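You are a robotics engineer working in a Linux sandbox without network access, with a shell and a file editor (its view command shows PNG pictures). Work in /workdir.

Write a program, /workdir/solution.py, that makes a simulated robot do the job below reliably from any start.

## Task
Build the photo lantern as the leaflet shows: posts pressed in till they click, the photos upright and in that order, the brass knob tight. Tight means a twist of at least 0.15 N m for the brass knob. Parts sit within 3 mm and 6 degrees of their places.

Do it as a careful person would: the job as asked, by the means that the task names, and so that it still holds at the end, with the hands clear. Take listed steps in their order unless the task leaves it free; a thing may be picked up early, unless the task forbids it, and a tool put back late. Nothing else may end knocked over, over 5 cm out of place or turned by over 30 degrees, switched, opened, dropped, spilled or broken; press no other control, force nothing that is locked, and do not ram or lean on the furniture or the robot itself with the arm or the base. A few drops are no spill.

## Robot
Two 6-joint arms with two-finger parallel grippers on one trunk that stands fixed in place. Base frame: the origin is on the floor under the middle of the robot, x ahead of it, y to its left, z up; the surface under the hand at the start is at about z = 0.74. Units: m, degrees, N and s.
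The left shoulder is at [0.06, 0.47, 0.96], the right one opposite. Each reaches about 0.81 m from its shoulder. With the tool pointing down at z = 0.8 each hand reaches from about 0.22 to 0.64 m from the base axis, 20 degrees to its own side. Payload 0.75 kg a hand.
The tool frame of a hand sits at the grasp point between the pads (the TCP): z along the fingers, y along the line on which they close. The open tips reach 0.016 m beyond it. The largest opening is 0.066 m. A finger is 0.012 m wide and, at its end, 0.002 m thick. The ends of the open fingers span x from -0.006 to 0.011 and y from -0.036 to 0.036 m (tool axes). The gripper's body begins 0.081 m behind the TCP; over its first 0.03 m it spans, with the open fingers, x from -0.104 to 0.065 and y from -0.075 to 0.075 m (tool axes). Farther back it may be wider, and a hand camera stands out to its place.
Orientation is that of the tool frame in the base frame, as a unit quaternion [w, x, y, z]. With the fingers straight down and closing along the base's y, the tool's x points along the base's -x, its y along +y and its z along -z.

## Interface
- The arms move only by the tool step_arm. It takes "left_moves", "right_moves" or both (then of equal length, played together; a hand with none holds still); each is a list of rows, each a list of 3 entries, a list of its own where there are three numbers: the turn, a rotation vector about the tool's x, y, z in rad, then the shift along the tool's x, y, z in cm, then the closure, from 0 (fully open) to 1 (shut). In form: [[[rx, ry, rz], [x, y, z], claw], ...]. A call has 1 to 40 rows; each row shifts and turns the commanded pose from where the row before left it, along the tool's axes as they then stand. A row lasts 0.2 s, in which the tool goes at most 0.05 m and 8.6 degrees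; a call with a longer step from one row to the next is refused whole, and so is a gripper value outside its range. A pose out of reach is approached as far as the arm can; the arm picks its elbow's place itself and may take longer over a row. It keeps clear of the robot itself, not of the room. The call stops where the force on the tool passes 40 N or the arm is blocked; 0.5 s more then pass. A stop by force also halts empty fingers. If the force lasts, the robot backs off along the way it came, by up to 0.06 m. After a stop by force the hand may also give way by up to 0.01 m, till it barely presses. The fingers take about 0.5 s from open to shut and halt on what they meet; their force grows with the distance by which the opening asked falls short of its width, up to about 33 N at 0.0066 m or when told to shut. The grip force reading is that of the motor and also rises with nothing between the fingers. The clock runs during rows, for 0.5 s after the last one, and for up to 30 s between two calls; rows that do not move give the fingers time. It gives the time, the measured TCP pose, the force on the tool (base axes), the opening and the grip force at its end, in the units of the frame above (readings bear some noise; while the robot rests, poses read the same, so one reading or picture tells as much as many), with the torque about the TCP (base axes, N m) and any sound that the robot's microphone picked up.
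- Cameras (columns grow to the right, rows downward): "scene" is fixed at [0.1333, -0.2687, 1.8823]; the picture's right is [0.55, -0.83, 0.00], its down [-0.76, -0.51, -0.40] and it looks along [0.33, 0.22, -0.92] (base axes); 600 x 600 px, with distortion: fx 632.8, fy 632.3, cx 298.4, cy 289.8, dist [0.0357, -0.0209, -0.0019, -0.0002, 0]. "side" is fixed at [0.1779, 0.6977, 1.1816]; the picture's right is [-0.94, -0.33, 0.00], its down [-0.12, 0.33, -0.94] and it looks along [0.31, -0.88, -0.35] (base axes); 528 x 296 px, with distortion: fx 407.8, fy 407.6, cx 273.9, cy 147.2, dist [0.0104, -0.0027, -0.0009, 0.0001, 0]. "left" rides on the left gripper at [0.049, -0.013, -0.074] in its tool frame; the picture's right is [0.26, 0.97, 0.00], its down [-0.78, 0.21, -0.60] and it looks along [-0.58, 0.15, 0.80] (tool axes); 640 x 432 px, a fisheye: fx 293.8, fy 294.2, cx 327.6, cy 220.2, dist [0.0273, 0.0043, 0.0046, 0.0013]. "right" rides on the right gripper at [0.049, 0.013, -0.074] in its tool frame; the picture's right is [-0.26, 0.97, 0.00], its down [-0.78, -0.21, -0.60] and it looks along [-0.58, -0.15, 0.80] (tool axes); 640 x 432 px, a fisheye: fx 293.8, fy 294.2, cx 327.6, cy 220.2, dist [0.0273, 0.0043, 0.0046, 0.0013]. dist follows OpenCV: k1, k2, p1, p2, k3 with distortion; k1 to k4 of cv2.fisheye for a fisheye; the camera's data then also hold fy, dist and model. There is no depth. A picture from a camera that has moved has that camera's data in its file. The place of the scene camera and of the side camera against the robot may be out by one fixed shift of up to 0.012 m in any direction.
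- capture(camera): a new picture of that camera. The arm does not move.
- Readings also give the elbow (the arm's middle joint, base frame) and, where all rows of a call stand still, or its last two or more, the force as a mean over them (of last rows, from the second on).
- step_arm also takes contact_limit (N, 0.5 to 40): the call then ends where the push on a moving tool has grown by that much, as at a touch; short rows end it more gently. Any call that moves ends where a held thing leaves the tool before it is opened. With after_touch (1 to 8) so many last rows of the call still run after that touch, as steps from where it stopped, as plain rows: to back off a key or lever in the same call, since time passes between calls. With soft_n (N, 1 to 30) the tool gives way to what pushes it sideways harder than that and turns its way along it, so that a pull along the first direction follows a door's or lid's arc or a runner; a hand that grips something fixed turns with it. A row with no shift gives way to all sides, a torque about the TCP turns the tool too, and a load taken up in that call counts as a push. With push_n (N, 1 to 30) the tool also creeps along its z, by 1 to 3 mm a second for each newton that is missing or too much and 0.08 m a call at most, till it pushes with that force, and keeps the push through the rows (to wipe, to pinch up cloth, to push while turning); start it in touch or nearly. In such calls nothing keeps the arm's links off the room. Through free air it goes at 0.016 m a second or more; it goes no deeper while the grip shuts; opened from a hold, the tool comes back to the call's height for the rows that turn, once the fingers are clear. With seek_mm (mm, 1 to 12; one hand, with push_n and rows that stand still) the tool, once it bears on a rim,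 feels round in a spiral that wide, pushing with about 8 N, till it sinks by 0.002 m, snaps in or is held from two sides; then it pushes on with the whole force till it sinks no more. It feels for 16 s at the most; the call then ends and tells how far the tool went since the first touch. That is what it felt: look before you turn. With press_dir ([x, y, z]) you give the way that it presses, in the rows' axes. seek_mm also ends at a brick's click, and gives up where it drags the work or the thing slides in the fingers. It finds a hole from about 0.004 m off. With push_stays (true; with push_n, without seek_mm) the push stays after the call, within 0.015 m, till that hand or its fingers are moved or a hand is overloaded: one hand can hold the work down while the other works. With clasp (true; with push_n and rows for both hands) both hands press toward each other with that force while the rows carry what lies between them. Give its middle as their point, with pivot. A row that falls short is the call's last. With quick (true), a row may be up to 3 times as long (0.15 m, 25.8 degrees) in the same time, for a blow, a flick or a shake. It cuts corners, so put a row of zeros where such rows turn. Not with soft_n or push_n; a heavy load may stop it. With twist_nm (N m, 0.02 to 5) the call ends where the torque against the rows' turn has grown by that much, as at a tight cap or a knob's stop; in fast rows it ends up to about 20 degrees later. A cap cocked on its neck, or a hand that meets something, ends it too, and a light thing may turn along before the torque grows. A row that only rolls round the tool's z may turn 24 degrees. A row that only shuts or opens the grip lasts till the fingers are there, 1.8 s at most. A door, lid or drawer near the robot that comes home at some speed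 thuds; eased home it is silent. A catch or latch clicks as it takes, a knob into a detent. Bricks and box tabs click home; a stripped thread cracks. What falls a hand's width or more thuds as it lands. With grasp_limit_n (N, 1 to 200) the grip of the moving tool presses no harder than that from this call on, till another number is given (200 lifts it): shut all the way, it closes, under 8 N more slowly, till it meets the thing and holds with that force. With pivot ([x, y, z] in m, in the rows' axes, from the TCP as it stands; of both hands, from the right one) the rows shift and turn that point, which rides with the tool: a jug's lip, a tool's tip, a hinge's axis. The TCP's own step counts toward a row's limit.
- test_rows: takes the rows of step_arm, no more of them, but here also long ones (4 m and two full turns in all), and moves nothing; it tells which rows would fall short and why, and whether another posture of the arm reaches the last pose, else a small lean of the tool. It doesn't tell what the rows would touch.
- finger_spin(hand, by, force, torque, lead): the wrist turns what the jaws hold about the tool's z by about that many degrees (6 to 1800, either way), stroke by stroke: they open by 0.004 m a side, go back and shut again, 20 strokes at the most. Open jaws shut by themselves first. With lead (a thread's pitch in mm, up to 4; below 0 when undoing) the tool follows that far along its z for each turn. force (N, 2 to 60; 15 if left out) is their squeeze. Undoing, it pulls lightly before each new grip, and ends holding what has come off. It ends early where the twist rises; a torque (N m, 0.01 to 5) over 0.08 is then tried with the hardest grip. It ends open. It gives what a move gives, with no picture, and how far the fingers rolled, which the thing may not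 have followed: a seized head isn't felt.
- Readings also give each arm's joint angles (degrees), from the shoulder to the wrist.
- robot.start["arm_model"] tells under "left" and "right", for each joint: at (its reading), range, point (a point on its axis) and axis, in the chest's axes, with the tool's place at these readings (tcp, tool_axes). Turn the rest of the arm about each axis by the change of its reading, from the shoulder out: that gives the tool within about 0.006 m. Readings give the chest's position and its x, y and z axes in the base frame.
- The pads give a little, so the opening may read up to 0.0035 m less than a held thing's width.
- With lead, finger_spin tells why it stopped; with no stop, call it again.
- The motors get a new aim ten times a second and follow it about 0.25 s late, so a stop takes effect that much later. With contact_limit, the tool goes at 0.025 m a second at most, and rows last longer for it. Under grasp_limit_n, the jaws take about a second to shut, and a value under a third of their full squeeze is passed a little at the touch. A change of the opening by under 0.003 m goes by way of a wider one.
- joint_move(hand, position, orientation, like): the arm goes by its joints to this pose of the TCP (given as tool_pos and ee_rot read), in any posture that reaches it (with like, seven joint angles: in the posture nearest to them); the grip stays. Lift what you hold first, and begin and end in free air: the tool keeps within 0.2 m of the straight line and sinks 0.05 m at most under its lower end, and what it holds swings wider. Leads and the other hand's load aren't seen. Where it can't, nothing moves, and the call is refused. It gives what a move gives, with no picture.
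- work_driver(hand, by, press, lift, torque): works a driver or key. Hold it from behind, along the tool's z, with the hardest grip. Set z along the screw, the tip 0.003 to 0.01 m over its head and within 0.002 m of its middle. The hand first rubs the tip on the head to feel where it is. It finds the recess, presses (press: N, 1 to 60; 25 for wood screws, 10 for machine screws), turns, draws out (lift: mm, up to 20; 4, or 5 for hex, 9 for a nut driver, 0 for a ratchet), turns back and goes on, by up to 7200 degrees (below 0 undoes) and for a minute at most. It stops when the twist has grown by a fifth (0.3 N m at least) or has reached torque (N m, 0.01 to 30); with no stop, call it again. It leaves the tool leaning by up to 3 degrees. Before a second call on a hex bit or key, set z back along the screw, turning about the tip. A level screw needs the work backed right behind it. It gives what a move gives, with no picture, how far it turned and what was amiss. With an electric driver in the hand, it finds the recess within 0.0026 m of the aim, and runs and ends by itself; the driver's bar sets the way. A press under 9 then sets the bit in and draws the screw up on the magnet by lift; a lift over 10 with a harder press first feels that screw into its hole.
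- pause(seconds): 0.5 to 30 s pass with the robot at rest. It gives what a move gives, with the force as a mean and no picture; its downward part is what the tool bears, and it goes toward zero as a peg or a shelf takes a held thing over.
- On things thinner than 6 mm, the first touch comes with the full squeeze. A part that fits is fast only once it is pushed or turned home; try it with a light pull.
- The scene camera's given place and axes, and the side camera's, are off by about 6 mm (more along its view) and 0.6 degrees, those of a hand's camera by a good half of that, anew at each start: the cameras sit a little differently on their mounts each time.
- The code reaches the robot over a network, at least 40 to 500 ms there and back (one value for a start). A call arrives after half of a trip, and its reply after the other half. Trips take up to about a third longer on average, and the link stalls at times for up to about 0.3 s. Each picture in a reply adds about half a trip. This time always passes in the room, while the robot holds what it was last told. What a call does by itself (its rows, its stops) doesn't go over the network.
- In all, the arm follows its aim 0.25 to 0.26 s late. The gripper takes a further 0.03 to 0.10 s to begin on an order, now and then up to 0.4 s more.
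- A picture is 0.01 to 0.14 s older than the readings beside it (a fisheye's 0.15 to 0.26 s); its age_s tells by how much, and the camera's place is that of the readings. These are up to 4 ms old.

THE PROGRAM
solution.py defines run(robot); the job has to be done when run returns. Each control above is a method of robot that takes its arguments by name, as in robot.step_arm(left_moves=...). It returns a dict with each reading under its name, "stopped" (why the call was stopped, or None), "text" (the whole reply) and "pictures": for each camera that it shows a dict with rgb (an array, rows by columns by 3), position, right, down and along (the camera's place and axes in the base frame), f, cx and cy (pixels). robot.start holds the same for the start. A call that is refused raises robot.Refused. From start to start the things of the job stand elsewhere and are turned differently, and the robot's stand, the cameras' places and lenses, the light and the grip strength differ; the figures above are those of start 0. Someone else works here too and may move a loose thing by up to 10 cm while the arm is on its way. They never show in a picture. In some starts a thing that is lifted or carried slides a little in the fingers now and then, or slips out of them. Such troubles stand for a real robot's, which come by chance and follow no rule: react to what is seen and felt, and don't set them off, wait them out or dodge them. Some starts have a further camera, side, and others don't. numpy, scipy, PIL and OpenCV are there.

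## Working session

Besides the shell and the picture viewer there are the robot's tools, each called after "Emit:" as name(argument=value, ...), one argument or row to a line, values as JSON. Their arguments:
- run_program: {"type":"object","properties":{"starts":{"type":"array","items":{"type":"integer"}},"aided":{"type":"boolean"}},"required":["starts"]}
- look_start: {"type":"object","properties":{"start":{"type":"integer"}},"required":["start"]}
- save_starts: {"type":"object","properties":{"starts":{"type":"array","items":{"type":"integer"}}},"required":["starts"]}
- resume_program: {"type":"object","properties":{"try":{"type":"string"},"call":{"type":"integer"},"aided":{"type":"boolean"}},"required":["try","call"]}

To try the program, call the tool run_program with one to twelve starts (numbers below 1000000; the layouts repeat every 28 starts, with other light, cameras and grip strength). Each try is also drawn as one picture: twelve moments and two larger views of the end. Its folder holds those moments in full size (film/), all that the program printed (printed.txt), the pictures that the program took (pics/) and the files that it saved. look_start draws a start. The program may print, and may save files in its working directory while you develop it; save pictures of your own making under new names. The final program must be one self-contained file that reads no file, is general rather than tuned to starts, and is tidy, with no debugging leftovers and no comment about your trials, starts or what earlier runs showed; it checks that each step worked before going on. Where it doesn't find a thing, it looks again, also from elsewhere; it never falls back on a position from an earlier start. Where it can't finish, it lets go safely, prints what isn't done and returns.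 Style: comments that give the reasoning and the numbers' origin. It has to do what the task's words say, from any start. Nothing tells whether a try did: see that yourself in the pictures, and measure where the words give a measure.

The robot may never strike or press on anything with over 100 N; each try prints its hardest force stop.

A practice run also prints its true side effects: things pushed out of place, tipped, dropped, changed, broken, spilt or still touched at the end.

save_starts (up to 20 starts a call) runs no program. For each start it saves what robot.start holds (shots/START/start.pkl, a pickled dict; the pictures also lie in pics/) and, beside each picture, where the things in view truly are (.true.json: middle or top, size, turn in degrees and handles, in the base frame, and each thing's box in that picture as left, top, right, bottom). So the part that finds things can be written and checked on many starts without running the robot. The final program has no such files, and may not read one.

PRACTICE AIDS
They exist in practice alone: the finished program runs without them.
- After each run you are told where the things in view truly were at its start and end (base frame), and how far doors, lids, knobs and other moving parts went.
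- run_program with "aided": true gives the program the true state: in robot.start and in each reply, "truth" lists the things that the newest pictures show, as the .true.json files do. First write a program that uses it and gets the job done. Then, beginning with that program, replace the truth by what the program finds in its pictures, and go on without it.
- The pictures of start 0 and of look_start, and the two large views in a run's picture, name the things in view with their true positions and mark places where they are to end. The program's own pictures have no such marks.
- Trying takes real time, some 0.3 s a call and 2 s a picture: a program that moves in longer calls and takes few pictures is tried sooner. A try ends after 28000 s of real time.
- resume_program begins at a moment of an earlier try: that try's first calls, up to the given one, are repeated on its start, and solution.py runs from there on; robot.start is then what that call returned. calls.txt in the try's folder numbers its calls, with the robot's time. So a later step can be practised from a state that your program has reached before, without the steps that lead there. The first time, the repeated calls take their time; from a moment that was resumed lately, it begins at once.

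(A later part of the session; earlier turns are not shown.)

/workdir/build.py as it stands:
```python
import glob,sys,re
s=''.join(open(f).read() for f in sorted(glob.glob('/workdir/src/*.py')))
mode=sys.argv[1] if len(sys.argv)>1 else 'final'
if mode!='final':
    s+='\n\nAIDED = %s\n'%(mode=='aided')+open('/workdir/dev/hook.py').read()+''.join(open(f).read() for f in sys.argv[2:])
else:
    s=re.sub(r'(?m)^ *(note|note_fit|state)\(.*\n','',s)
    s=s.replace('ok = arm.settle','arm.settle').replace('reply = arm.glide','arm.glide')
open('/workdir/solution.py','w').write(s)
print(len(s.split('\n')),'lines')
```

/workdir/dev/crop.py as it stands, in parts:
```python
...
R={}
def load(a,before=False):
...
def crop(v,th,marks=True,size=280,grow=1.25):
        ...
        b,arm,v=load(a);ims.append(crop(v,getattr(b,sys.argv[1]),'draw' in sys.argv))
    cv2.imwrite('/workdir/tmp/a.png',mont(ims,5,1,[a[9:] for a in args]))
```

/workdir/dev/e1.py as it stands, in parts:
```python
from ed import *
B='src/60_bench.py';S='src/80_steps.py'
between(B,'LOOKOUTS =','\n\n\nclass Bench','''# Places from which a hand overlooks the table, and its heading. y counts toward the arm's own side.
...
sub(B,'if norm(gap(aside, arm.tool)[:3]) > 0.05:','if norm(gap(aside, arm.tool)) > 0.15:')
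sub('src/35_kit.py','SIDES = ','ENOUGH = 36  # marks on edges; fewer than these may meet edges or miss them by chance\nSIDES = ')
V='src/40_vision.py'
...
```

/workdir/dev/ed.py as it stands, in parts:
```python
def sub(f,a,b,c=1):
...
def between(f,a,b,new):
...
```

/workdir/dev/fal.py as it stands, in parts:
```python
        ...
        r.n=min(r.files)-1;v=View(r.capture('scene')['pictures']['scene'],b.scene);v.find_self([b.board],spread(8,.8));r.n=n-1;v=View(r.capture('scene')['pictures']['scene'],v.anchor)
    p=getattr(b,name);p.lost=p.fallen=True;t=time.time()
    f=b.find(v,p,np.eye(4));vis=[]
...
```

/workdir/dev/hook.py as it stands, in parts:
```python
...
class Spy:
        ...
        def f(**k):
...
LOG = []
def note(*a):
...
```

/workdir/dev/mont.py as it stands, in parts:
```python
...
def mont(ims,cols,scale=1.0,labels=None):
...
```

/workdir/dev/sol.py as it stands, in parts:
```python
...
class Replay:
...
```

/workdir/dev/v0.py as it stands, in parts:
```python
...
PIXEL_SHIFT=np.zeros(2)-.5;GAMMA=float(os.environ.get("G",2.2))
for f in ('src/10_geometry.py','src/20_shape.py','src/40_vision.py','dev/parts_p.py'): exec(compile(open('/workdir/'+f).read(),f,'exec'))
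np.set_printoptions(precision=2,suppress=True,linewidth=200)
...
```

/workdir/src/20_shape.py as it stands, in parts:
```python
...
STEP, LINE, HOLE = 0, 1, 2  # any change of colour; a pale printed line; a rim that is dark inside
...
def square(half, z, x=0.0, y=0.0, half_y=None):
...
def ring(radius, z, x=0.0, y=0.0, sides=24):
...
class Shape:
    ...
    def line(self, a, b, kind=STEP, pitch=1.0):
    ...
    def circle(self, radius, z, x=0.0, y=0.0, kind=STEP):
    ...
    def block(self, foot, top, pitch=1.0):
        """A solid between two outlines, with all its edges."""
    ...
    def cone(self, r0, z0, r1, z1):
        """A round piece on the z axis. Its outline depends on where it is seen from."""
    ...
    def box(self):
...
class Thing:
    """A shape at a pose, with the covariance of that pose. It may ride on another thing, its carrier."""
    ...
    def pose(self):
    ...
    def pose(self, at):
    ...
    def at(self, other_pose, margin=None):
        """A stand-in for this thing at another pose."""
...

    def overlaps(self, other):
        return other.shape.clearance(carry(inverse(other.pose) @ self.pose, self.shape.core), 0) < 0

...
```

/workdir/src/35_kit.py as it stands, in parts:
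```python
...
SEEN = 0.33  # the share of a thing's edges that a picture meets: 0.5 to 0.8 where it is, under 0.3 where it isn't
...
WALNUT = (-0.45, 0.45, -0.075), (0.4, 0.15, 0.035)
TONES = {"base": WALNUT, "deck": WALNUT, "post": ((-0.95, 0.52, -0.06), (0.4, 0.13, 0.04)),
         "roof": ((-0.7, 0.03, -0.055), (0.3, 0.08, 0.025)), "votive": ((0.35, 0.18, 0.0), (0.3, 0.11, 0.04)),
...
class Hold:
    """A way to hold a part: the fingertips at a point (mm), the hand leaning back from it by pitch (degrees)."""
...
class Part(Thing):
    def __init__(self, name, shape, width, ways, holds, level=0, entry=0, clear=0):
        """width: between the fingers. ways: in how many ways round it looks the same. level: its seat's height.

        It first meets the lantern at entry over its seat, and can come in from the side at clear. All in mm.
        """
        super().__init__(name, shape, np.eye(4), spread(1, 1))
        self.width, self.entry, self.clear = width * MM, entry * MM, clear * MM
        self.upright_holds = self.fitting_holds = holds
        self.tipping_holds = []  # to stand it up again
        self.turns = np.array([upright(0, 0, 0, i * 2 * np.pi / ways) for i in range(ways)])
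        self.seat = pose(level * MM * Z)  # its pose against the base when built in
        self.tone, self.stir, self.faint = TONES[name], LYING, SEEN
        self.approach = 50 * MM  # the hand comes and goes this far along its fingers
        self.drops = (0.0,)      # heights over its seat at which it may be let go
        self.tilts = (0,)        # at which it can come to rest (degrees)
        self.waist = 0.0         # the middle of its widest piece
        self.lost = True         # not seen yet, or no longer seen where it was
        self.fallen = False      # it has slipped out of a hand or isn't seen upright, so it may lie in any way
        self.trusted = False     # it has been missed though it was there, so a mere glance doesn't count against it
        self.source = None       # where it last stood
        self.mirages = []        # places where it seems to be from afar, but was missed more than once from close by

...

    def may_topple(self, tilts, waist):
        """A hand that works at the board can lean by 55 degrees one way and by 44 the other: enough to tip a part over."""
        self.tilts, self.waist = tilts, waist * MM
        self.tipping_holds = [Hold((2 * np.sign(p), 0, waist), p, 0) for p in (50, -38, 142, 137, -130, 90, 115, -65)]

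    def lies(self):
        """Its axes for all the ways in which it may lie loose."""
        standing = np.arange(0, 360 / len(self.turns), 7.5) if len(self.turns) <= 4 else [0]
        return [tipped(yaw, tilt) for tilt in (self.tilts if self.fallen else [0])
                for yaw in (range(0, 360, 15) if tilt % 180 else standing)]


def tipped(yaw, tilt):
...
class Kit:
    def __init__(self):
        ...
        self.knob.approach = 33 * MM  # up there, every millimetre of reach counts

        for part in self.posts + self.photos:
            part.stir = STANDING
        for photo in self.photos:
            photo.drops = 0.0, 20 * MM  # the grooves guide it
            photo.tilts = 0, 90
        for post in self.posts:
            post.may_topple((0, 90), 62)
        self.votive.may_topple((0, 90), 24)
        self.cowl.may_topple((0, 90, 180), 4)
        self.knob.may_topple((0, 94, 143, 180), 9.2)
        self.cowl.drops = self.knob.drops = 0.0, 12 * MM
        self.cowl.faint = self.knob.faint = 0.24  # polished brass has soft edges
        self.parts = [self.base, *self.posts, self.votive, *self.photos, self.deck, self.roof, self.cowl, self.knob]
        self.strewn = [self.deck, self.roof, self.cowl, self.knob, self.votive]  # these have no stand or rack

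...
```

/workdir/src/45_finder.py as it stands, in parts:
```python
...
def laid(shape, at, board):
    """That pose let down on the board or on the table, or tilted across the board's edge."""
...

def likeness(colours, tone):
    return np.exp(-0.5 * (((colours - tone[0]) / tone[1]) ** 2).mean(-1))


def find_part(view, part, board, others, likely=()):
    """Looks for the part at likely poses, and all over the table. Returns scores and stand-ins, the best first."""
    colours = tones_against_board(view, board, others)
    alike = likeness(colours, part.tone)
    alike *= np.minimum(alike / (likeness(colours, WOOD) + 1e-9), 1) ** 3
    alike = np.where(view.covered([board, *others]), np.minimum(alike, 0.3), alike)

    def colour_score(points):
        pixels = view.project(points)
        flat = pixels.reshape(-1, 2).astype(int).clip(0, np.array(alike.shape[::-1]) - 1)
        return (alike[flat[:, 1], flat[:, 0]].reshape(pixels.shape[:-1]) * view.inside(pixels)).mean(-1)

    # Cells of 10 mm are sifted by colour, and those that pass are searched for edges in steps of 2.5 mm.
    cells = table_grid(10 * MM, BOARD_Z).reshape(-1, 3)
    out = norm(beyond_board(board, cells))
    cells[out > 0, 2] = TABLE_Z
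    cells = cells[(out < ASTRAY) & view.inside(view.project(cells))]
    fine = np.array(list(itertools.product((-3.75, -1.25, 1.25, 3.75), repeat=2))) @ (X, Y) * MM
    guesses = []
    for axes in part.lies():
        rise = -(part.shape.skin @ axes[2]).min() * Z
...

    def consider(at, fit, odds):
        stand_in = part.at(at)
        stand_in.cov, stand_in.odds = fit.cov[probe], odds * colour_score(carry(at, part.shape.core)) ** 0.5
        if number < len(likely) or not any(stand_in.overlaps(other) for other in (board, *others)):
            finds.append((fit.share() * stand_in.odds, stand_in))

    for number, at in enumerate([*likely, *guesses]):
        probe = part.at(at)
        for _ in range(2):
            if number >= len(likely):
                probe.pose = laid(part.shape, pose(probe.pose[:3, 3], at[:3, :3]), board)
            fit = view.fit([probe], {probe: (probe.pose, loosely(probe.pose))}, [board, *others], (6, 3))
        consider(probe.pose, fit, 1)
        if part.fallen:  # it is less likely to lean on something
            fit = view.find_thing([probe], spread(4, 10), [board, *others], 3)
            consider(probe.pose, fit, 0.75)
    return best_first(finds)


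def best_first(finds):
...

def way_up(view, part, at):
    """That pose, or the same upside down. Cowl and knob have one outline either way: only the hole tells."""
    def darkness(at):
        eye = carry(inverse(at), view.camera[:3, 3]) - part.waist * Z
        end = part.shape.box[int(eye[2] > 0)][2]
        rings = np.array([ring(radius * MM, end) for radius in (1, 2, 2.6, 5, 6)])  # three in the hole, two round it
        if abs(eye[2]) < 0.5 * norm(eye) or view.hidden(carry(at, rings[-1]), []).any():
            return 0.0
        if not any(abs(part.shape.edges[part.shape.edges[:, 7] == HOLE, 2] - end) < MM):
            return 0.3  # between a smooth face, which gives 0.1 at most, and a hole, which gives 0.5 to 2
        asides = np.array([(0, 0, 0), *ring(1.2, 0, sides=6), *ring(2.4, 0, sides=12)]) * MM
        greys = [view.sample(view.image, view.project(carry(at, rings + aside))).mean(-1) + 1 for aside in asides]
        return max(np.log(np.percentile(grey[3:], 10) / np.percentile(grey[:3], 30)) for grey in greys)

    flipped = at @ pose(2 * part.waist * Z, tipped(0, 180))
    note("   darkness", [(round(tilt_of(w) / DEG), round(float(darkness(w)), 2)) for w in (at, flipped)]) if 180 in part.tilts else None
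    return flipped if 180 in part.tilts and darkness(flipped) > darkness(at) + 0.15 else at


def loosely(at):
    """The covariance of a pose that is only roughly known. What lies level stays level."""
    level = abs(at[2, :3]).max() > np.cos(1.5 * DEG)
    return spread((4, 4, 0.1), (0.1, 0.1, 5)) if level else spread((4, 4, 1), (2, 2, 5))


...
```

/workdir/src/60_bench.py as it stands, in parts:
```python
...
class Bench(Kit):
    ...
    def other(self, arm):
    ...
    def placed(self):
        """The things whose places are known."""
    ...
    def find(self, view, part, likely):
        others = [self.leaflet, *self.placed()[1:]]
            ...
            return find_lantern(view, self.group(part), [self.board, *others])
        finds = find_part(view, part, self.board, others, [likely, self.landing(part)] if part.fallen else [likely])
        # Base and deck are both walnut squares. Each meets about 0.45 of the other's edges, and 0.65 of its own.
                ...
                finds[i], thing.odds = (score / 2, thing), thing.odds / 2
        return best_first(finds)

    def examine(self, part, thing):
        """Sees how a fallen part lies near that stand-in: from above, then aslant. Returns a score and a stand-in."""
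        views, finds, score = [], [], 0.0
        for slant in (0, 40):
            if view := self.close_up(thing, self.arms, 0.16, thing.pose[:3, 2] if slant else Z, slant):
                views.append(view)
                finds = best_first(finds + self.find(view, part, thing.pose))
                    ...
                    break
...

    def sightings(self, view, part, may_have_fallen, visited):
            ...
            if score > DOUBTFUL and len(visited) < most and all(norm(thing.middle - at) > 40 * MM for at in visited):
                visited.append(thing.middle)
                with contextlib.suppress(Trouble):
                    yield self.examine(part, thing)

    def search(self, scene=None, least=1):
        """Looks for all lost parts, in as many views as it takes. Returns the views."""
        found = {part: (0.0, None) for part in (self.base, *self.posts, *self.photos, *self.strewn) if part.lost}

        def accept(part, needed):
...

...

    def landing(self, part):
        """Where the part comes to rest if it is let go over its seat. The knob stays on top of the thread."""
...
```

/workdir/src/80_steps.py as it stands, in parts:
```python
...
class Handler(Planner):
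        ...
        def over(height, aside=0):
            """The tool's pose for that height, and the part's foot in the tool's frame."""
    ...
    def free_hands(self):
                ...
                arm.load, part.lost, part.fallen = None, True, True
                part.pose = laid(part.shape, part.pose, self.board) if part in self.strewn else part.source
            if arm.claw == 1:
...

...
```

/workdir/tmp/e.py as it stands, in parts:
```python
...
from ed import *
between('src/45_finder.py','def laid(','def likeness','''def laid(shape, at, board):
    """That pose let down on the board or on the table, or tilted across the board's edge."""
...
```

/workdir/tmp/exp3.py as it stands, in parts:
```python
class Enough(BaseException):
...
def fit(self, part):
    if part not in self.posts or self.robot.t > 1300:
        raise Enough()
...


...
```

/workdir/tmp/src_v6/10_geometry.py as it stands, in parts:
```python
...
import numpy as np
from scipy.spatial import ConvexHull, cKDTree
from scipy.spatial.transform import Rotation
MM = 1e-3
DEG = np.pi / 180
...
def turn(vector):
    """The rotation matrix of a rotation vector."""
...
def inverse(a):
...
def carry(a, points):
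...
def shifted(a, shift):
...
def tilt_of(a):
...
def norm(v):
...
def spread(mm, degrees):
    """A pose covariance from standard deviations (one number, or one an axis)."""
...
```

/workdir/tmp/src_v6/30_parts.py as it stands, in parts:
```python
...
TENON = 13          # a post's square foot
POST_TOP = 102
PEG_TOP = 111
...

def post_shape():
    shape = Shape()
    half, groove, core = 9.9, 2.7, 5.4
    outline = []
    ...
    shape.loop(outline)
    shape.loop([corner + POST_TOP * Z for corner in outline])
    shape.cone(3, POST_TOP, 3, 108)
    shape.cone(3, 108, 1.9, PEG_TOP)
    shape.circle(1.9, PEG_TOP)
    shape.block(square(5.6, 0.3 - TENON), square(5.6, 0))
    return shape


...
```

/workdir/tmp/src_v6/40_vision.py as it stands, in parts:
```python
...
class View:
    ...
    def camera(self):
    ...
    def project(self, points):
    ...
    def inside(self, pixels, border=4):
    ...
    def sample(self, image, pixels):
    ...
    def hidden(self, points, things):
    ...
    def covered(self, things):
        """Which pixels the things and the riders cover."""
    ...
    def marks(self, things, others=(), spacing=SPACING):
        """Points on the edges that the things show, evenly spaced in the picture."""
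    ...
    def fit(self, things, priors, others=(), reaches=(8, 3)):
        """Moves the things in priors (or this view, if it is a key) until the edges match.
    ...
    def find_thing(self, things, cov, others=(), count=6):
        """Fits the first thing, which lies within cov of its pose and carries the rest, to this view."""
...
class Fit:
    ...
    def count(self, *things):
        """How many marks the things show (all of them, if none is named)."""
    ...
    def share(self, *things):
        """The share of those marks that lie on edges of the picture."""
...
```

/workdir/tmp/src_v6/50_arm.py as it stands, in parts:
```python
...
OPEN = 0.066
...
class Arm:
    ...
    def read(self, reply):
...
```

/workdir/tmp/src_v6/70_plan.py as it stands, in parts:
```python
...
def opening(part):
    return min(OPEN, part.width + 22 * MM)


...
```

```bash
cd /workdir/dev; export OMP_NUM_THREADS=1; sed -n '73,124p;222,294p' ../src/40_vision.py; cat > we.py <<'E'
from crop import *
ENDS=Shape();ENDS.cone(3,POST_TOP,3,108);ENDS.cone(3,108,1.9,PEG_TOP);ENDS.circle(1.9,PEG_TOP);ENDS.block(square(5.6,.3-TENON),square(5.6,0))
FL=pose(POST_TOP*MM*Z,tipped(0,180))
def test(v,p,at,others):
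    pr=p.at(at);f=v.fit([pr],{pr:(at,spread(2,1))},others,(6,3));e=Thing('e',ENDS,pr.pose)
    g=v.fit([e],{e:(e.pose,spread(.3,.1))},others+[pr],(3,))
    return f.share(),g.share(),g.count()
ims=[];lab=[]
for run in ('45','106','119','101','112','127'):
    run='033_start'+run;r=R[run]=Replay(run);k=0
    for n,side,bef,aft in r.looks:
        ps=[i for i in range(1,5) if not aft['things'][i]['lost'] and 60*DEG<tilt_of(aft['things'][i]['own'])<120*DEG]
        if not ps: continue
        b,arm,v=load('%s:%d'%(run,n));p=b.parts[ps[0]];o=[t for t in b.placed() if t is not p]
        a,c=test(v,p,p.pose,o),test(v,p,p.pose@FL,o)
        k+=1
        if k>5: continue
        ims.append(crop(v,p,False,200,1.15));c0=v.project(carry(p.pose,-.006*Z))-v.project(p.middle);cv2.line(ims[-1],(100,100),tuple((100+20*c0/norm(c0)).astype(int)),(0,255,0),2);cv2.circle(ims[-1],(100,100),3,(0,0,255),-1)
        lab.append('%s:%d %.2f %.2f/%d %.2f/%d'%(run[9:],n,a[0]-c[0],a[1],a[2],c[1],c[2]))
cv2.imwrite('/workdir/tmp/a.png',mont(ims,7,1,[l.replace('0.','.') for l in lab]))
E
python3 we.py
```

```text
    def hidden(self, points, things):
        eye = self.camera[:3, 3]
        rays = (points - eye) / norm(points - eye)[:, None]
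        out = np.zeros(len(points), bool)
        for thing in self.with_riders(things):
            back = inverse(thing.pose)
            for solid in thing.shape.solids:
                to = carry(thing.pose, solid.middle) - eye
                near = np.flatnonzero(~out & (to @ to - (rays @ to) ** 2 < (solid.radius + 3 * abs(thing.margin)) ** 2))
                if len(near):
                    out[near] = solid.hides(carry(back, eye), carry(back, points[near]), thing.margin)
        return out

    def covered(self, things):
        """Which pixels the things and the riders cover."""
        mask = np.zeros(self.rgb.shape[:2], np.uint8)
        for thing in self.with_riders(things):
            for solid in thing.shape.solids:
                points = carry(thing.pose, solid.skin)
                points = points[carry(inverse(self.camera), points)[:, 2] > 0]
                if len(points) > 2:
                    cv2.fillConvexPoly(mask, cv2.convexHull(self.project(points).round().astype(np.int32)), 1)
        return mask > 0

    def marks(self, things, others=(), spacing=SPACING):
        """Points on the edges that the things show, evenly spaced in the picture."""
        eye = self.camera[:3, 3]
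        rows = []
        for number, thing in enumerate(things):
            own = thing.shape.seen_from(carry(inverse(thing.pose), eye))
            rows.append(np.c_[carry(thing.pose, own[:, :3]), own[:, 3:6] @ thing.pose[:3, :3].T,
                              own[:, 6:8], own[:, 8] + 10000 * number, np.full(len(own), number)])
        rows = np.concatenate(rows)
        rows = rows[self.inside(self.project(rows[:, :3]))]
        rows = rows[~self.hidden(rows[:, :3], [*things, *others])]
        pixels = self.project(rows[:, :3])
        along = self.project(rows[:, :3] + 1e-5 * rows[:, 3:6]) - pixels
        length = norm(along) * rows[:, 6] / 1e-5
        across = along[:, ::-1] * (1, -1) / (norm(along)[:, None] + 1e-12)
        keep = np.flatnonzero(np.diff(np.floor(np.cumsum(np.r_[0, length]) / spacing)))
        weight = np.ones(len(keep))
        if len(rows) > 12 and len(keep):
            # Two edges that run side by side within the blur can't be told apart.
            distance, other = cKDTree(pixels).query(pixels[keep], 12)
            parallel = abs(np.einsum("ij,ikj->ik", across[keep], across[other])) > 0.8
            weight[((distance < 2.6) & parallel & (rows[other, 8] != rows[keep, 8:9])).any(1)] = 0.2
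            # The board's lines are 1 mm wide, and fade from a picture as they get narrower than a pixel.
            beside = self.project(rows[keep, :3] + MM * np.cross(rows[keep, 3:6], Z)) - pixels[keep]
            weight *= np.where(rows[keep, 7] == LINE, np.interp(abs((beside * across[keep]).sum(1)), (0.3, 1), (0, 1)), 1)
        return Marks(rows[keep, :3], pixels[keep], across[keep], rows[keep, 7].astype(int),
                     rows[keep, 9].astype(int), weight)

    def fit(self, things, priors, others=(), reaches=(8, 3)):
        """Moves the things in priors (or this view, if it is a key) until the edges match.

        priors maps each to its expected pose and that pose's covariance. Returns
        a Fit: the covariances afterwards and how well each thing's edges were met.
        """
        keys = list(priors)
        stiffness = np.zeros((6 * len(keys),) * 2)
        for i, key in enumerate(keys):
            stiffness[6 * i:6 * i + 6, 6 * i:6 * i + 6] = np.linalg.inv(priors[key][1] + 1e-12 * np.eye(6))
        total, met, marks = stiffness, np.zeros(0), None
        for reach in reaches:
            marks = self.marks(things, others)
            met = np.zeros(len(marks.points))
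            if len(marks.points) < 4:
                break
            places, clear = self.peaks(marks, reach)
            now = [key.anchor if key is self else key.pose for key in keys]
            strayed = np.concatenate([gap(at, priors[key][0]) for key, at in zip(keys, now)])
            columns = []
            for key, at in zip(keys, now):
                moved = np.array([-1 if key is self else key in (thing, thing.carrier) for thing in things])[marks.owner]
                columns.append(np.einsum("i,ij,ijk->ik", moved, marks.across, self.motion(marks, at[:3, 3])))
            jacobian = np.concatenate(columns, 1)
            change = np.zeros(len(strayed))
            # Each mark is drawn to the edges near it, in a window that narrows step by step.
            for window in np.r_[np.geomspace(0.6 * reach, 0.8, 10), 0.8, 0.8]:
                pull = clear * np.exp(-0.5 * ((places - (jacobian @ change)[:, None]) / window) ** 2)
                met = pull.sum(1)
                aim = (pull * places).sum(1) / (met + 1e-9)
                weight = marks.weight * met / (met + 0.3) / (EDGE_NOISE * max(1, window / 1.5)) ** 2
                total = jacobian.T @ (weight[:, None] * jacobian) + stiffness
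                change = np.linalg.solve(total, jacobian.T @ (weight * aim) - stiffness @ strayed)
            for i, (key, at) in enumerate(zip(keys, now)):
                setattr(key, "anchor" if key is self else "pose", nudged(at, change[6 * i:6 * i + 6]))
        cov = np.linalg.inv(total)
        return Fit({key: cov[6 * i:6 * i + 6, 6 * i:6 * i + 6] for i, key in enumerate(keys)},
                   {thing: marks.weight[marks.owner == i].sum() for i, thing in enumerate(things)},
                   {thing: (marks.weight * met)[marks.owner == i].sum() for i, thing in enumerate(things)})

    def find_self(self, things, cov, others=()):
        """Fits this view to things whose poses are known, from the most promising beginnings."""
        expected, tries = self.anchor, []
        for change in self.search(self.marks(things, others), expected[:3, 3], cov, budget=30000):
            self.anchor = nudged(expected, -change)
            tries.append((self.fit(things, {self: (expected, cov)}, others), self.anchor))
        fit, self.anchor = max(tries, key=lambda found: found[0].share())
        return fit

    def find_thing(self, things, cov, others=(), count=6):
        """Fits the first thing, which lies within cov of its pose and carries the rest, to this view."""
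        thing = things[0]
        expected, tries = thing.pose, []
        for change in [np.zeros(6)] + self.search(self.marks(things, others), expected[:3, 3], cov, count):
            thing.pose = nudged(expected, change)
            tries.append((self.fit(things, {thing: (expected, cov)}, others, (6, 4, 3)), thing.pose))
        fit, thing.pose = max(tries, key=lambda found: found[0].share())
        return fit

    def track(self, things, stirred, moved, others):
        """Follows a thing that has most likely only stirred, but may have moved (two covariances)."""
        thing, best = things[0], None
        expected = thing.pose
        for change in (stirred, moved, 6 * moved):
            thing.pose = expected
            fit = self.find_thing(things, thing.cov + change, others, 4)
            if not best or fit.share() > best[0].share() + 0.03 + 7 / (fit.count() + 4):  # more than by chance
                best = fit, thing.pose
            elif best[0].share() > 0.45:
                break
        fit, thing.pose = best
        return fit
```

View /workdir/tmp/a.png

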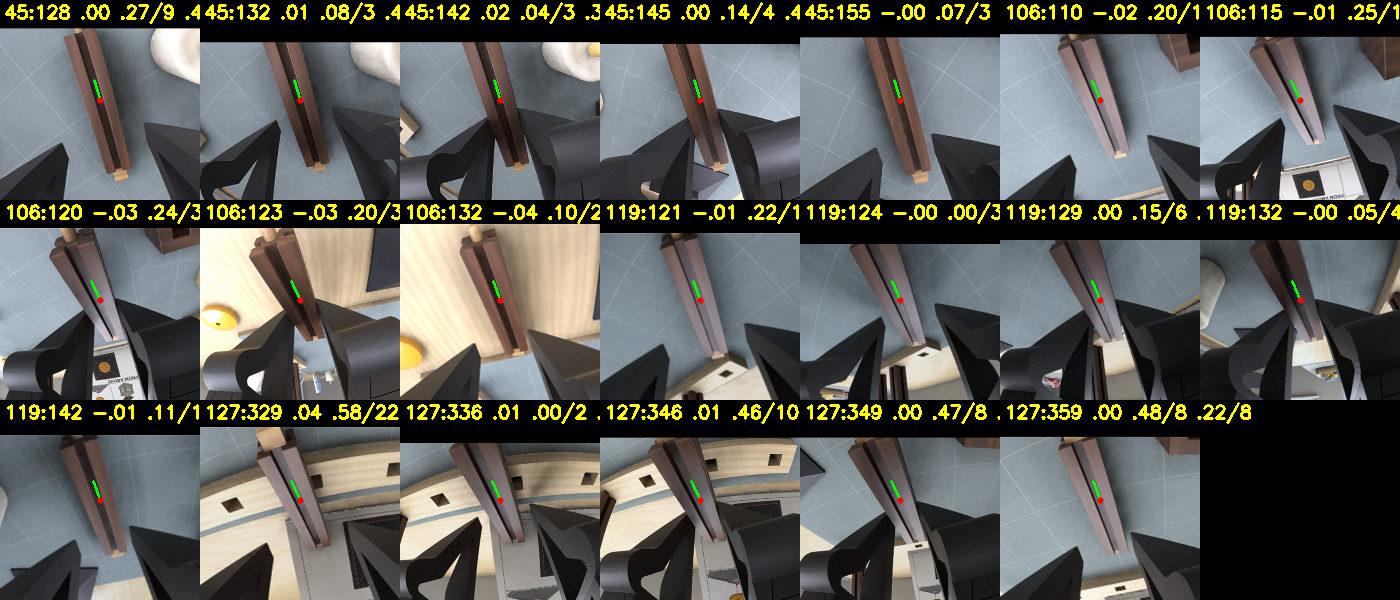

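```bash
cd /workdir/dev; export OMP_NUM_THREADS=1; head -22 ../src/10_geometry.py | grep import; cat tip.py; python3 - <<'E'
from ed import *
K,B,S,F,P,H,L='src/35_kit.py','src/60_bench.py','src/80_steps.py','src/45_finder.py','src/30_parts.py','src/20_shape.py','src/70_plan.py'
sub(P,'''def post_shape():
    shape = Shape()
''','''def post_ends_shape():
    shape = Shape()
    shape.cone(3, POST_TOP, 3, 108)
    shape.cone(3, 108, 1.9, PEG_TOP)
    shape.circle(1.9, PEG_TOP)
    shape.block(square(5.6, 0.3 - TENON), square(5.6, 0))
    return shape


def post_shape():
    shape = post_ends_shape()
''')
sub(P,'''for corner in outline])
    shape.cone(3, POST_TOP, 3, 108)
    shape.cone(3, 108, 1.9, PEG_TOP)
    shape.circle(1.9, PEG_TOP)
    shape.block(square(5.6, 0.3 - TENON), square(5.6, 0))
''','''for corner in outline])
''')
sub(H,'''    def overlaps(self, other):''','''    def top_over(self, points):
        """The height of its upper side, straight over or under each point; 0 where it isn't there."""
        own, tops = carry(inverse(self.pose), points * (1, 1, 0)), [np.zeros(len(points))]
        for solid in self.shape.solids:
            rate = solid.planes[:, :3] @ self.pose[2, :3] + 1e-12
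            cross = -(own @ solid.planes[:, :3].T + solid.planes[:, 3]) / rate
            low, high = cross[:, rate < 0].max(1), cross[:, rate > 0].min(1)
            tops.append(high * (low < high))
        return np.max(tops, 0)

    def overlaps(self, other):''')
sub('src/10_geometry.py','from scipy.spatial ','from scipy.optimize import linprog\nfrom scipy.spatial ')
sub(F,'''def likeness(''','''def propped(thing, supports, eye):
    """Raises a thing along the line of sight and tilts it, till it rests on whatever low supports it is in."""
    floor = carry(thing.pose, thing.shape.skin)[:, 2].min()
    supports = [other for other in supports if norm(other.middle - thing.middle) < other.radius + thing.radius]
    for _ in range(2):
        skin, middle = carry(thing.pose, thing.shape.skin), thing.middle
        tops = np.array([np.full(len(skin), floor), *(other.top_over(skin) for other in supports)])
        ground = (tops * (tops < floor + 45 * MM)).max(0)
        # It comes to rest with its middle as low as can be.
        levers = np.c_[np.ones(len(skin)), np.cross(skin - middle, Z)[:, :2]]
        rise, *tilt = linprog((1, 0, 0), -levers, skin[:, 2] - ground, bounds=[(None, None), (-0.3, 0.3), (-0.3, 0.3)]).x
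        sight = (eye - middle) / max((eye - middle)[2], 50 * MM)
        thing.pose = pose(middle + rise * np.r_[sight[:2], 1], turn((*tilt, 0))) @ shifted(thing.pose, -middle)


def likeness(''')
between(F,'''    alike = np.where(view.covered''','''    # Cells of 10''','''    unexplained = np.where(view.covered([board, *others]), np.minimum(alike, 0.3), alike)

    def colour_score(points, image=unexplained):
        pixels = view.project(points)
        flat = pixels.reshape(-1, 2).astype(int).clip(0, np.array(image.shape[::-1]) - 1)
        return (image[flat[:, 1], flat[:, 0]].reshape(pixels.shape[:-1]) * view.inside(pixels)).mean(-1)

''')
sub(F,'def consider(at, fit, odds):','def consider(at, fit, odds, image=unexplained):')
sub(F,'colour_score(carry(at, part.shape.core)) ** 0.5','colour_score(carry(at, part.shape.core), image) ** 0.5')
between(F,'''        if part.fallen:  # it is less''','''    return best_first(finds)''','''        if part.fallen:  # it is less likely to lie or lean on something
            low = probe.middle[2]
            if number >= len(likely):
                propped(probe, [board, *others], view.camera[:3, 3])
            raised = probe.middle[2] > low + 4 * MM
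            fit = view.find_thing([probe], spread(4, 10), [board, *others], 3)
            consider(probe.pose, fit, 0.75, alike if raised else unexplained)
''')
between(F,'def way_up(','def loosely','''def hole_seen(view, part, at):
    """How well the face that is in sight agrees with having a hole, or none. Chance makes less than 1 of this."""
    eye = carry(inverse(at), view.camera[:3, 3]) - part.waist * Z
    end = part.shape.box[int(eye[2] > 0)][2]
    rings = np.array([ring(radius * MM, end) for radius in (1, 2, 2.6, 5, 6)])  # three in the hole, two round it
    if abs(eye[2]) < 0.5 * norm(eye) or view.hidden(carry(at, rings[-1]), []).any():
        return 0.0
    if not any(abs(part.shape.edges[part.shape.edges[:, 7] == HOLE, 2] - end) < MM):
        return 2.0  # between a smooth face, which gives 0.7 at most, and a hole, which gives 3 to 13
    asides = np.array([(0, 0, 0), *ring(1.2, 0, sides=6), *ring(2.4, 0, sides=12)]) * MM
    greys = [view.sample(view.image, view.project(carry(at, rings + aside))).mean(-1) + 1 for aside in asides]
    return max(np.log(np.percentile(grey[3:], 10) / np.percentile(grey[:3], 30)) for grey in greys) / 0.15


def ends_seen(view, part, at):
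    """The same for a post's tenon and peg, by how many of their marks meet edges."""
    post = part.at(at)
    view.fit([post], {post: (at, spread(2, 1))}, reaches=(6, 3))
    ends = Thing("ends", post_ends_shape(), post.pose)
    fit = view.fit([ends], {ends: (ends.pose, spread(0.3, 0.1))}, [post], (3,))
    return (fit.share() - SEEN) * fit.count() / 2.5


def way_up(view, part, at):
    """That pose, or the same upside down: a post, the cowl and the knob have much the same outline either way."""
    seen = {"post": ends_seen, "cowl": hole_seen, "knob": hole_seen}.get(part.name)
    flipped = at @ pose(2 * part.waist * Z, tipped(0, 180))
    note("   way up", [(round(tilt_of(w) / DEG), round(float(seen(view, part, w)), 1)) for w in (at, flipped)]) if seen else None
    return flipped if seen and seen(view, part, flipped) > seen(view, part, at) + 1 else at


''')
sub(K,'"post": ((-0.95, 0.52, -0.06), (0.4, 0.13, 0.04))','"post": ((-0.65, 0.47, -0.07), (0.5, 0.15, 0.04))')
between(K,'    def may_topple','    def lies','''    def may_topple(self, tilts, waist, held_at=None):
        """A hand that works at the board can lean by 55 degrees one way and by 44 the other: enough to tip a part over."""
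        self.tilts, self.waist = tilts, waist * MM
        self.tipping_holds = [Hold((2 * np.sign(p), 0, held_at or waist), p, 0) for p in (50, -38, 142, 137, -130, 90, 115, -65)]

''')
sub(K,'''            post.may_topple((0, 90), 62)
''','''            post.may_topple((0, 90), POST_TOP / 2, 62)
            # Where it lies close beside something, only a part of its length may be free.
            post.tipping_holds += [Hold((2 * np.sign(p), 0, z), p, 1) for z, leaning in ((10, 125), (34, 125), (90, 55))
                                   for p in (90, -90, leaning, -leaning)]
''')
sub(B,'[likely, self.landing(part)] if part.fallen else [likely])','[likely] + [self.landing(part), part.source] * part.fallen)')
sub(K,"self.source = None       # where it last stood","self.source = self.pose  # where it last stood")
sub(B,'''        for slant in (0, 40):
''','''        for slant in (0, 40):
            part.pose = thing.pose  # so that the hand keeps clear of it
''')
between(B,'''                visited.append(thing.middle)''','''    def search(''','''                visited.append(thing.middle)
                last, score = part.pose, 0.0
                with contextlib.suppress(Trouble):
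                    score, thing = self.examine(part, thing)
                part.pose = last
                yield score, thing

''')
sub(S,"part.pose = laid(part.shape, part.pose, self.board) if part in self.strewn else part.source","part.pose = laid(part.shape, part.pose, self.board)")
sub(L,'''    return min(OPEN, part.width + 22 * MM)''','''    return min(OPEN, part.width + (12 if part.toppled and part.name == "post" else 22) * MM)''')
E
sed -i 's/p=getattr(b,name);/p=b.parts[int(name)] if name.isdigit() else getattr(b,name);p.source=np.eye(4);/' fal.py
(python3 fal.py 033_start43 1 95 130; python3 fal.py 033_start43 1 160 175; python3 fal.py 033_start116 1 78 100) > ../tmp/b0.txt 2>&1 &
(python3 fal.py 033_start119 1 56 70; python3 fal.py 033_start112 1 55 72;python3 fal.py 033_start127 1 150 200) > ../tmp/b1.txt 2>&1; wait; cat ../tmp/b0.txt ../tmp/b1.txt
```

```text
import collections
import contextlib
import copy
import functools
import itertools
import cv2
import numpy as np
from scipy.spatial import ConvexHull, cKDTree
from scipy.spatial.transform import Rotation
"""Dry run of standing toppled parts up."""
import sys
argv=sys.argv[1:];sys.argv=sys.argv[:1]
exec(open('dry.py').read())
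rng=np.random.default_rng(int(argv[0]))
for k in range(int(argv[1])):
    n=int(rng.integers(28));r=Fake(n);b=bench_for(r);survey_truth(b)
    for a in b.arms: b.park(a)
    b.base.pose=b.spots()[0][1];b.give_seats(np.array(square(CORNER, BASE_TOP)) * MM,0)
    part,tilt=[(b.votive,90),(b.knob,94),(b.knob,143),(b.cowl,180),(b.posts[1],90)][int(argv[2]) if argv[2:] else k%5]
    for p in b.parts[1:b.parts.index(part)]: b.build_in(p)
    part.source=part.pose
    while 1:
        c=part.source[:3,3]+rng.random()*(b.base.pose[:3,3]-part.source[:3,3])+rng.normal(size=3)*.04
        part.pose=laid(part.shape,pose(c,tipped(yaw:=rng.random()*360,tilt)),b.board)
        if (room:=min(part.distance(o,.1) for o in b.placed() if o is not part))>0.002 and norm(b.off_seat(part)[:2])>.07: break
    part.fallen=True;LOG.clear();t0=time.time();at=(part.pose[:2,3]*1000).round()
    try: b.stand_up(part);res='ok'
    except Trouble as e: res=str(e)[-25:]
    print(n,part.name,tilt,at,round(yaw),'room',round(room*1000),res,'%.0fs'%(time.time()-t0),[l.split()[-1] if 'tipping' in l else l.split()[3] for l in LOG if 'tipping' in l or l.startswith('TAKE')],flush=True)
start43 1 #101s 0.32 313,-11,787/89 | 0.31 398,62,839/3; #104l 0.16 338,330,770/86; #107r 0.23 627,-19,780/80 | 0.17 205,-588,800/0; #110l 0.39 416,-6,809/0 | 0.31 405,33,809/0; #113l 0.39 370,-5,789/89; #116l 0.34 373,1,793/87; #119l 0.40 370,1,787/90; #122r 0.17 567,234,809/0; #125l 0.15 382,73,826/14; #128r  21s
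start43 1 #160s 0.49 371,0,788/90 | 0.27 363,-38,809/0; #163r 0.51 371,1,788/89 | 0.23 360,-41,802/7; #166r 0.23 192,-591,749/89 | 0.20 230,-404,749/90; #169l 0.32 369,17,798/78 | 0.32 381,-52,758/89; #172r 0.45 372,1,789/88 | 0.15 383,-10,846/12; #175l  3s
start116 1 #78r 0.27 448,70,758/90 | 0.21 246,-606,800/0; #81l 0.45 420,18,788/90 | 0.19 424,28,840/24; #84l 0.37 420,21,791/89 | 0.29 250,299,749/90; #87r 0.28 424,55,759/83; #90l 0.47 421,18,788/88 | 0.13 392,127,818/12; #93l 0.37 420,17,787/91 | 0.19 294,190,771/87; #97r 0.29 430,33,758/89 | 0.23 363,-650,749/89 9s
start119 1 #60s 0.59 473,-63,758/90 | 0.20 184,410,800/0; #63r 0.41 480,-68,759/88; #66r 0.34 728,-455,800/0 | 0.30 484,-182,809/0; #69r 0.48 474,-64,758/90 | 0.17 206,-137,800/0 10s
start112 1 #59s 0.34 413,1,839/0 | 0.21 232,-401,749/90; #62r 0.26 413,2,839/0; #65r 0.24 699,-315,749/90 | 0.22 358,-780,749/89; #68l 0.46 320,57,758/89 | 0.24 366,52,809/0; #71l 0.48 319,57,758/89 | 0.35 272,54,742/99 11s
start127 1 #156s 0.37 538,-66,823/0 | 0.30 372,88,826/0; #159r 0.16 541,-516,749/89; #161r 0.18 545,-518,749/90; #164r 0.36 283,164,768/86 | 0.34 353,113,809/0; #167l 0.53 589,-113,800/0 | 0.46 627,-142,800/0; #170r 0.13 233,-611,801/15; #173l 0.39 372,88,826/0 | 0.21 206,790,800/0; #176r 0.36 538,-83,821/4 | 0.31 559,-42,788/84; #179l 0.36 372,87,826/0 | 0.32 361,31,788/90; #182r 0.38 556,66,758/89 | 0.36 543,-63,819/17; #185r 0.37 730,-288,800/0 | 0.34 803,-329,800/0; #189r 0.42 531,-73,823/2 | 0.34 371,88,826/0; #193l 0.39 371,88,826/0 | 0.24 341,755,749/90; #196l 0.12 420,706,749/90; #199l 0.35 391,26,809/0 | 0.26 373,85,827/1 8s
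```

```bash
cd /workdir/dev; export OMP_NUM_THREADS=1; grep -E "TRUTH" ../runs/033_start127/log.txt | cut -c1-80 | head -5; (python3 fal.py 033_start127 2 150 200; python3 tip.py 1 14 4) > ../tmp/b0.txt 2>&1 & python3 tip.py 2 18 4 > ../tmp/b1.txt 2>&1; wait; cat ../tmp/b0.txt ../tmp/b1.txt | sed 's/  */ /g; s/post 90//' | cut -c1-700
```

```text
TRUTH post ([0.555, -0.009, 0.812], 0) [544. -11. 810.] 0 False
TRUTH post ([0.555, -0.07, 0.812], 0) [545. -72. 810.] 0 False
TRUTH post ([0.561, -0.08, 0.773], 90) [547. -82. 772.] 82 False
TRUTH post ([0.479, -0.099, 0.759], 90) [ 467. -102.  758.] 90 False
start127 2 #156s 0.37 538,-66,823/0 | 0.23 176,-77,749/89; #159r 0.16 541,-516,749/89; #161r 0.18 545,-518,749/90; #164r 0.36 283,164,768/86 | 0.34 353,113,809/0; #167l 0.53 589,-113,800/0 | 0.46 627,-142,800/0; #170r 0.13 233,-611,801/15; #173l 0.21 206,790,800/0 | 0.18 195,843,749/90; #176r 0.36 538,-83,821/4 | 0.31 559,-42,788/84; #179l 0.32 361,31,788/90; #182r 0.38 556,66,758/89 | 0.36 543,-63,819/17; #185r 0.37 730,-288,800/0 | 0.34 803,-329,800/0; #189r 0.42 531,-73,823/2 | 0.31 570,-67,784/74; #193l 0.24 341,755,749/90 | 0.22 413,755,749/90; #196l 0.12 420,706,749/90; #199l 0.35 391,26,809/0 | 0.24 629,-265,749/90 9s
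13  [447. -82.] 163 room 3 ok 4s ['4.2', '90)', '0.6', '65)']
14  [ 561. -138.] 270 room 6 ver and can't be stood up 0s ['inf', 'inf', 'inf']
1  [491. -65.] 213 room 5 ok 1s ['1.9', '65)']
7  [ 456. -130.] 271 room 19 ok 2s ['0.5', '50)']
1  [463. -20.] 298 room 4 ok 1s ['2.3', '65)']
4  [520. -43.] 131 room 4 ver and can't be stood up 10s ['inf', 'inf', 'inf']
7  [ 428. -158.] 113 room 12 ok 3s ['5.1', '90)', '3.0', '90)']
12  [467. -61.] 285 room 30 ok 3s ['3.4', '90)', '0.6', '50)']
19  [496. -88.] 283 room 5 ok 3s ['5.0', '90)', '1.0', '90)']
21  [ 476. -183.] 141 room 4 ok 3s ['4.6', '90)', '1.0', '50)']
26  [ 501. -189.] 234 room 3 ok 1s ['1.7', '55)']
6  [437. -67.] 56 room 9 ok 2s ['3.5', '115)', '1.2', '90)']
7  [ 520. -139.] 167 room 5 ok 1s ['3.0', '90)']
10  [ 533. -111.] 33 room 5 ok 4s ['3.7', '115)', '0.6', '65)']
23  [ 379. -159.] 73 room 28 ok 1s ['1.1', '90)']
7  [ 485. -156.] 253 room 18 ok 2s ['0.3', '50)']
16  [ 504. -157.] 75 room 31 ok 5s ['3.4', '115)', '1.6', '55)']
12  [ 412. -118.] 19 room 12 ok 3s ['3.2', '90)', '0.6', '50)']
21  [ 518. -100.] 285 room 12 ok 2s ['4.1', '90)', '1.0', '50)']
27  [ 451. -106.] 201 room 7 ok 1s ['1.0', '65)']
3  [ 465. -117.] 87 room 4 ok 4s ['3.2', '130)', '0.4', '65)']
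19  [ 491. -158.] 186 room 27 ok 1s ['0.3', '65)']
23  [430. -6.] 257 room 35 ok 1s ['0.2', '65)']
18  [ 560. -139.] 252 room 17 ok 2s ['4.1', '90)', '2.2', '90)']
15  [487. -13.] 221 room 16 ok 1s ['0.3', '65)']
7  [ 495. -134.] 61 room 6 ok 3s ['5.9', '90)', '3.0', '90)']
7  [501. -42.] 356 room 31 ok 4s ['5.1', '130)', '2.9', '90)']
4  [ 491. -101.] 16 room 3 ok 4s ['5.0', '125)', '0.9', '65)']
27  [417. -81.] 57 room 11 ok 3s ['4.2', '115)', '1.9', '90)']
17  [ 482. -100.] 264 room 20 ok 1s ['0.3', '65)']
14  [ 505. -142.] 65 room 4 ok 3s ['4.7', '90)', '1.2', '90)']
1  [504. -57.] 293 room 6 ok 7s ['17.3', '90)', '0.9', '65)']
```

```bash
cd /workdir/dev; export OMP_NUM_THREADS=1; cat > ff.py <<'E'
"""ff.py RUN:CALL:PART ... the best find, drawn."""
from crop import *
ims=[];lab=[]
for a in sys.argv[1:]:
    run,n,name=a.split(':');b,arm,v=load('%s:%s'%(run,n));p=b.parts[int(name)];p.source=np.eye(4);p.lost=p.fallen=True
    s,th=b.find(v,p,np.eye(4))[0];m=v.marks([th],b.placed());m0=v.marks([th])
    ims.append(crop(v,th,True,230));lab.append('%s %.2f o%.2f %d/%d'%(n,s,th.odds,m.weight.sum(),m0.weight.sum()))
cv2.imwrite('/workdir/tmp/a.png',mont(ims,6,1,lab))
E
python3 ff.py 033_start127:166:2 033_start127:184:2 033_start127:198:2 033_start127:163:2 033_start43:109:1 033_start119:65:1; sed -n '306,316p' ../src/40_vision.py
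```

```text
class Fit:
    def __init__(self, cov, shown, met):
        self.cov, self.shown, self.met = cov, shown, met

    def count(self, *things):
        """How many marks the things show (all of them, if none is named)."""
        return sum(self.shown[thing] for thing in things or self.shown)

    def share(self, *things):
        """The share of those marks that lie on edges of the picture."""
        return sum(self.met[thing] for thing in things or self.shown) / (self.count(*things) + 4)
```

View /workdir/tmp/a.png

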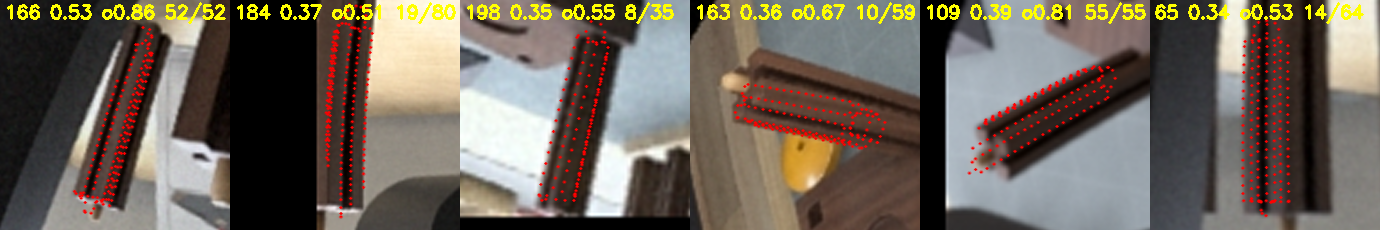

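```bash
cd /workdir; sed -i 's/self.robot.t > 1300/self.robot.t > 1000/' tmp/exp3.py; python3 - <<'E'
s=open('/workdir/tmp/exp3.py').read()
s+='''

_examine = Bench.examine


def examine(self, *a):
    if self.robot.t > 1150:
        raise Enough()
    return _examine(self, *a)


Bench.examine = examine
'''
open('/workdir/tmp/exp3.py','w').write(s)
E
python3 build.py dev tmp/exp3.py; cd dev; export OMP_NUM_THREADS=1; python3 - <<'E'
from crop import *
for a in ('033_start45:128','033_start106:110','033_start127:329','033_start119:121','033_start45:200','033_start106:300','029_start20:55'):
    b,arm,v=load(a)
    ps=[p for p in b.parts if p.fallen and not p.carrier and not p.lost]
    for p in ps: LOG.clear();way_up(v,p,p.pose);print(a,p.name,LOG)
E
```

```text
2638 lines
033_start45:128 post ['   way up [(90, -0.2), (90, -1.6)]']
033_start106:110 post ['   way up [(90, -0.7), (90, -1.3)]']
033_start127:329 post ['   way up [(88, 2.2), (92, -1.3)]']
033_start119:121 post ['   way up [(90, -0.5), (90, -1.1)]']
033_start45:200 post ['   way up [(1, -1.9), (179, -1.9)]']
033_start106:300 post ['   way up [(0, -2.5), (180, -0.5)]']
029_start20:55 cowl ['   way up [(180, 11.3), (0, 11.2)]']
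```

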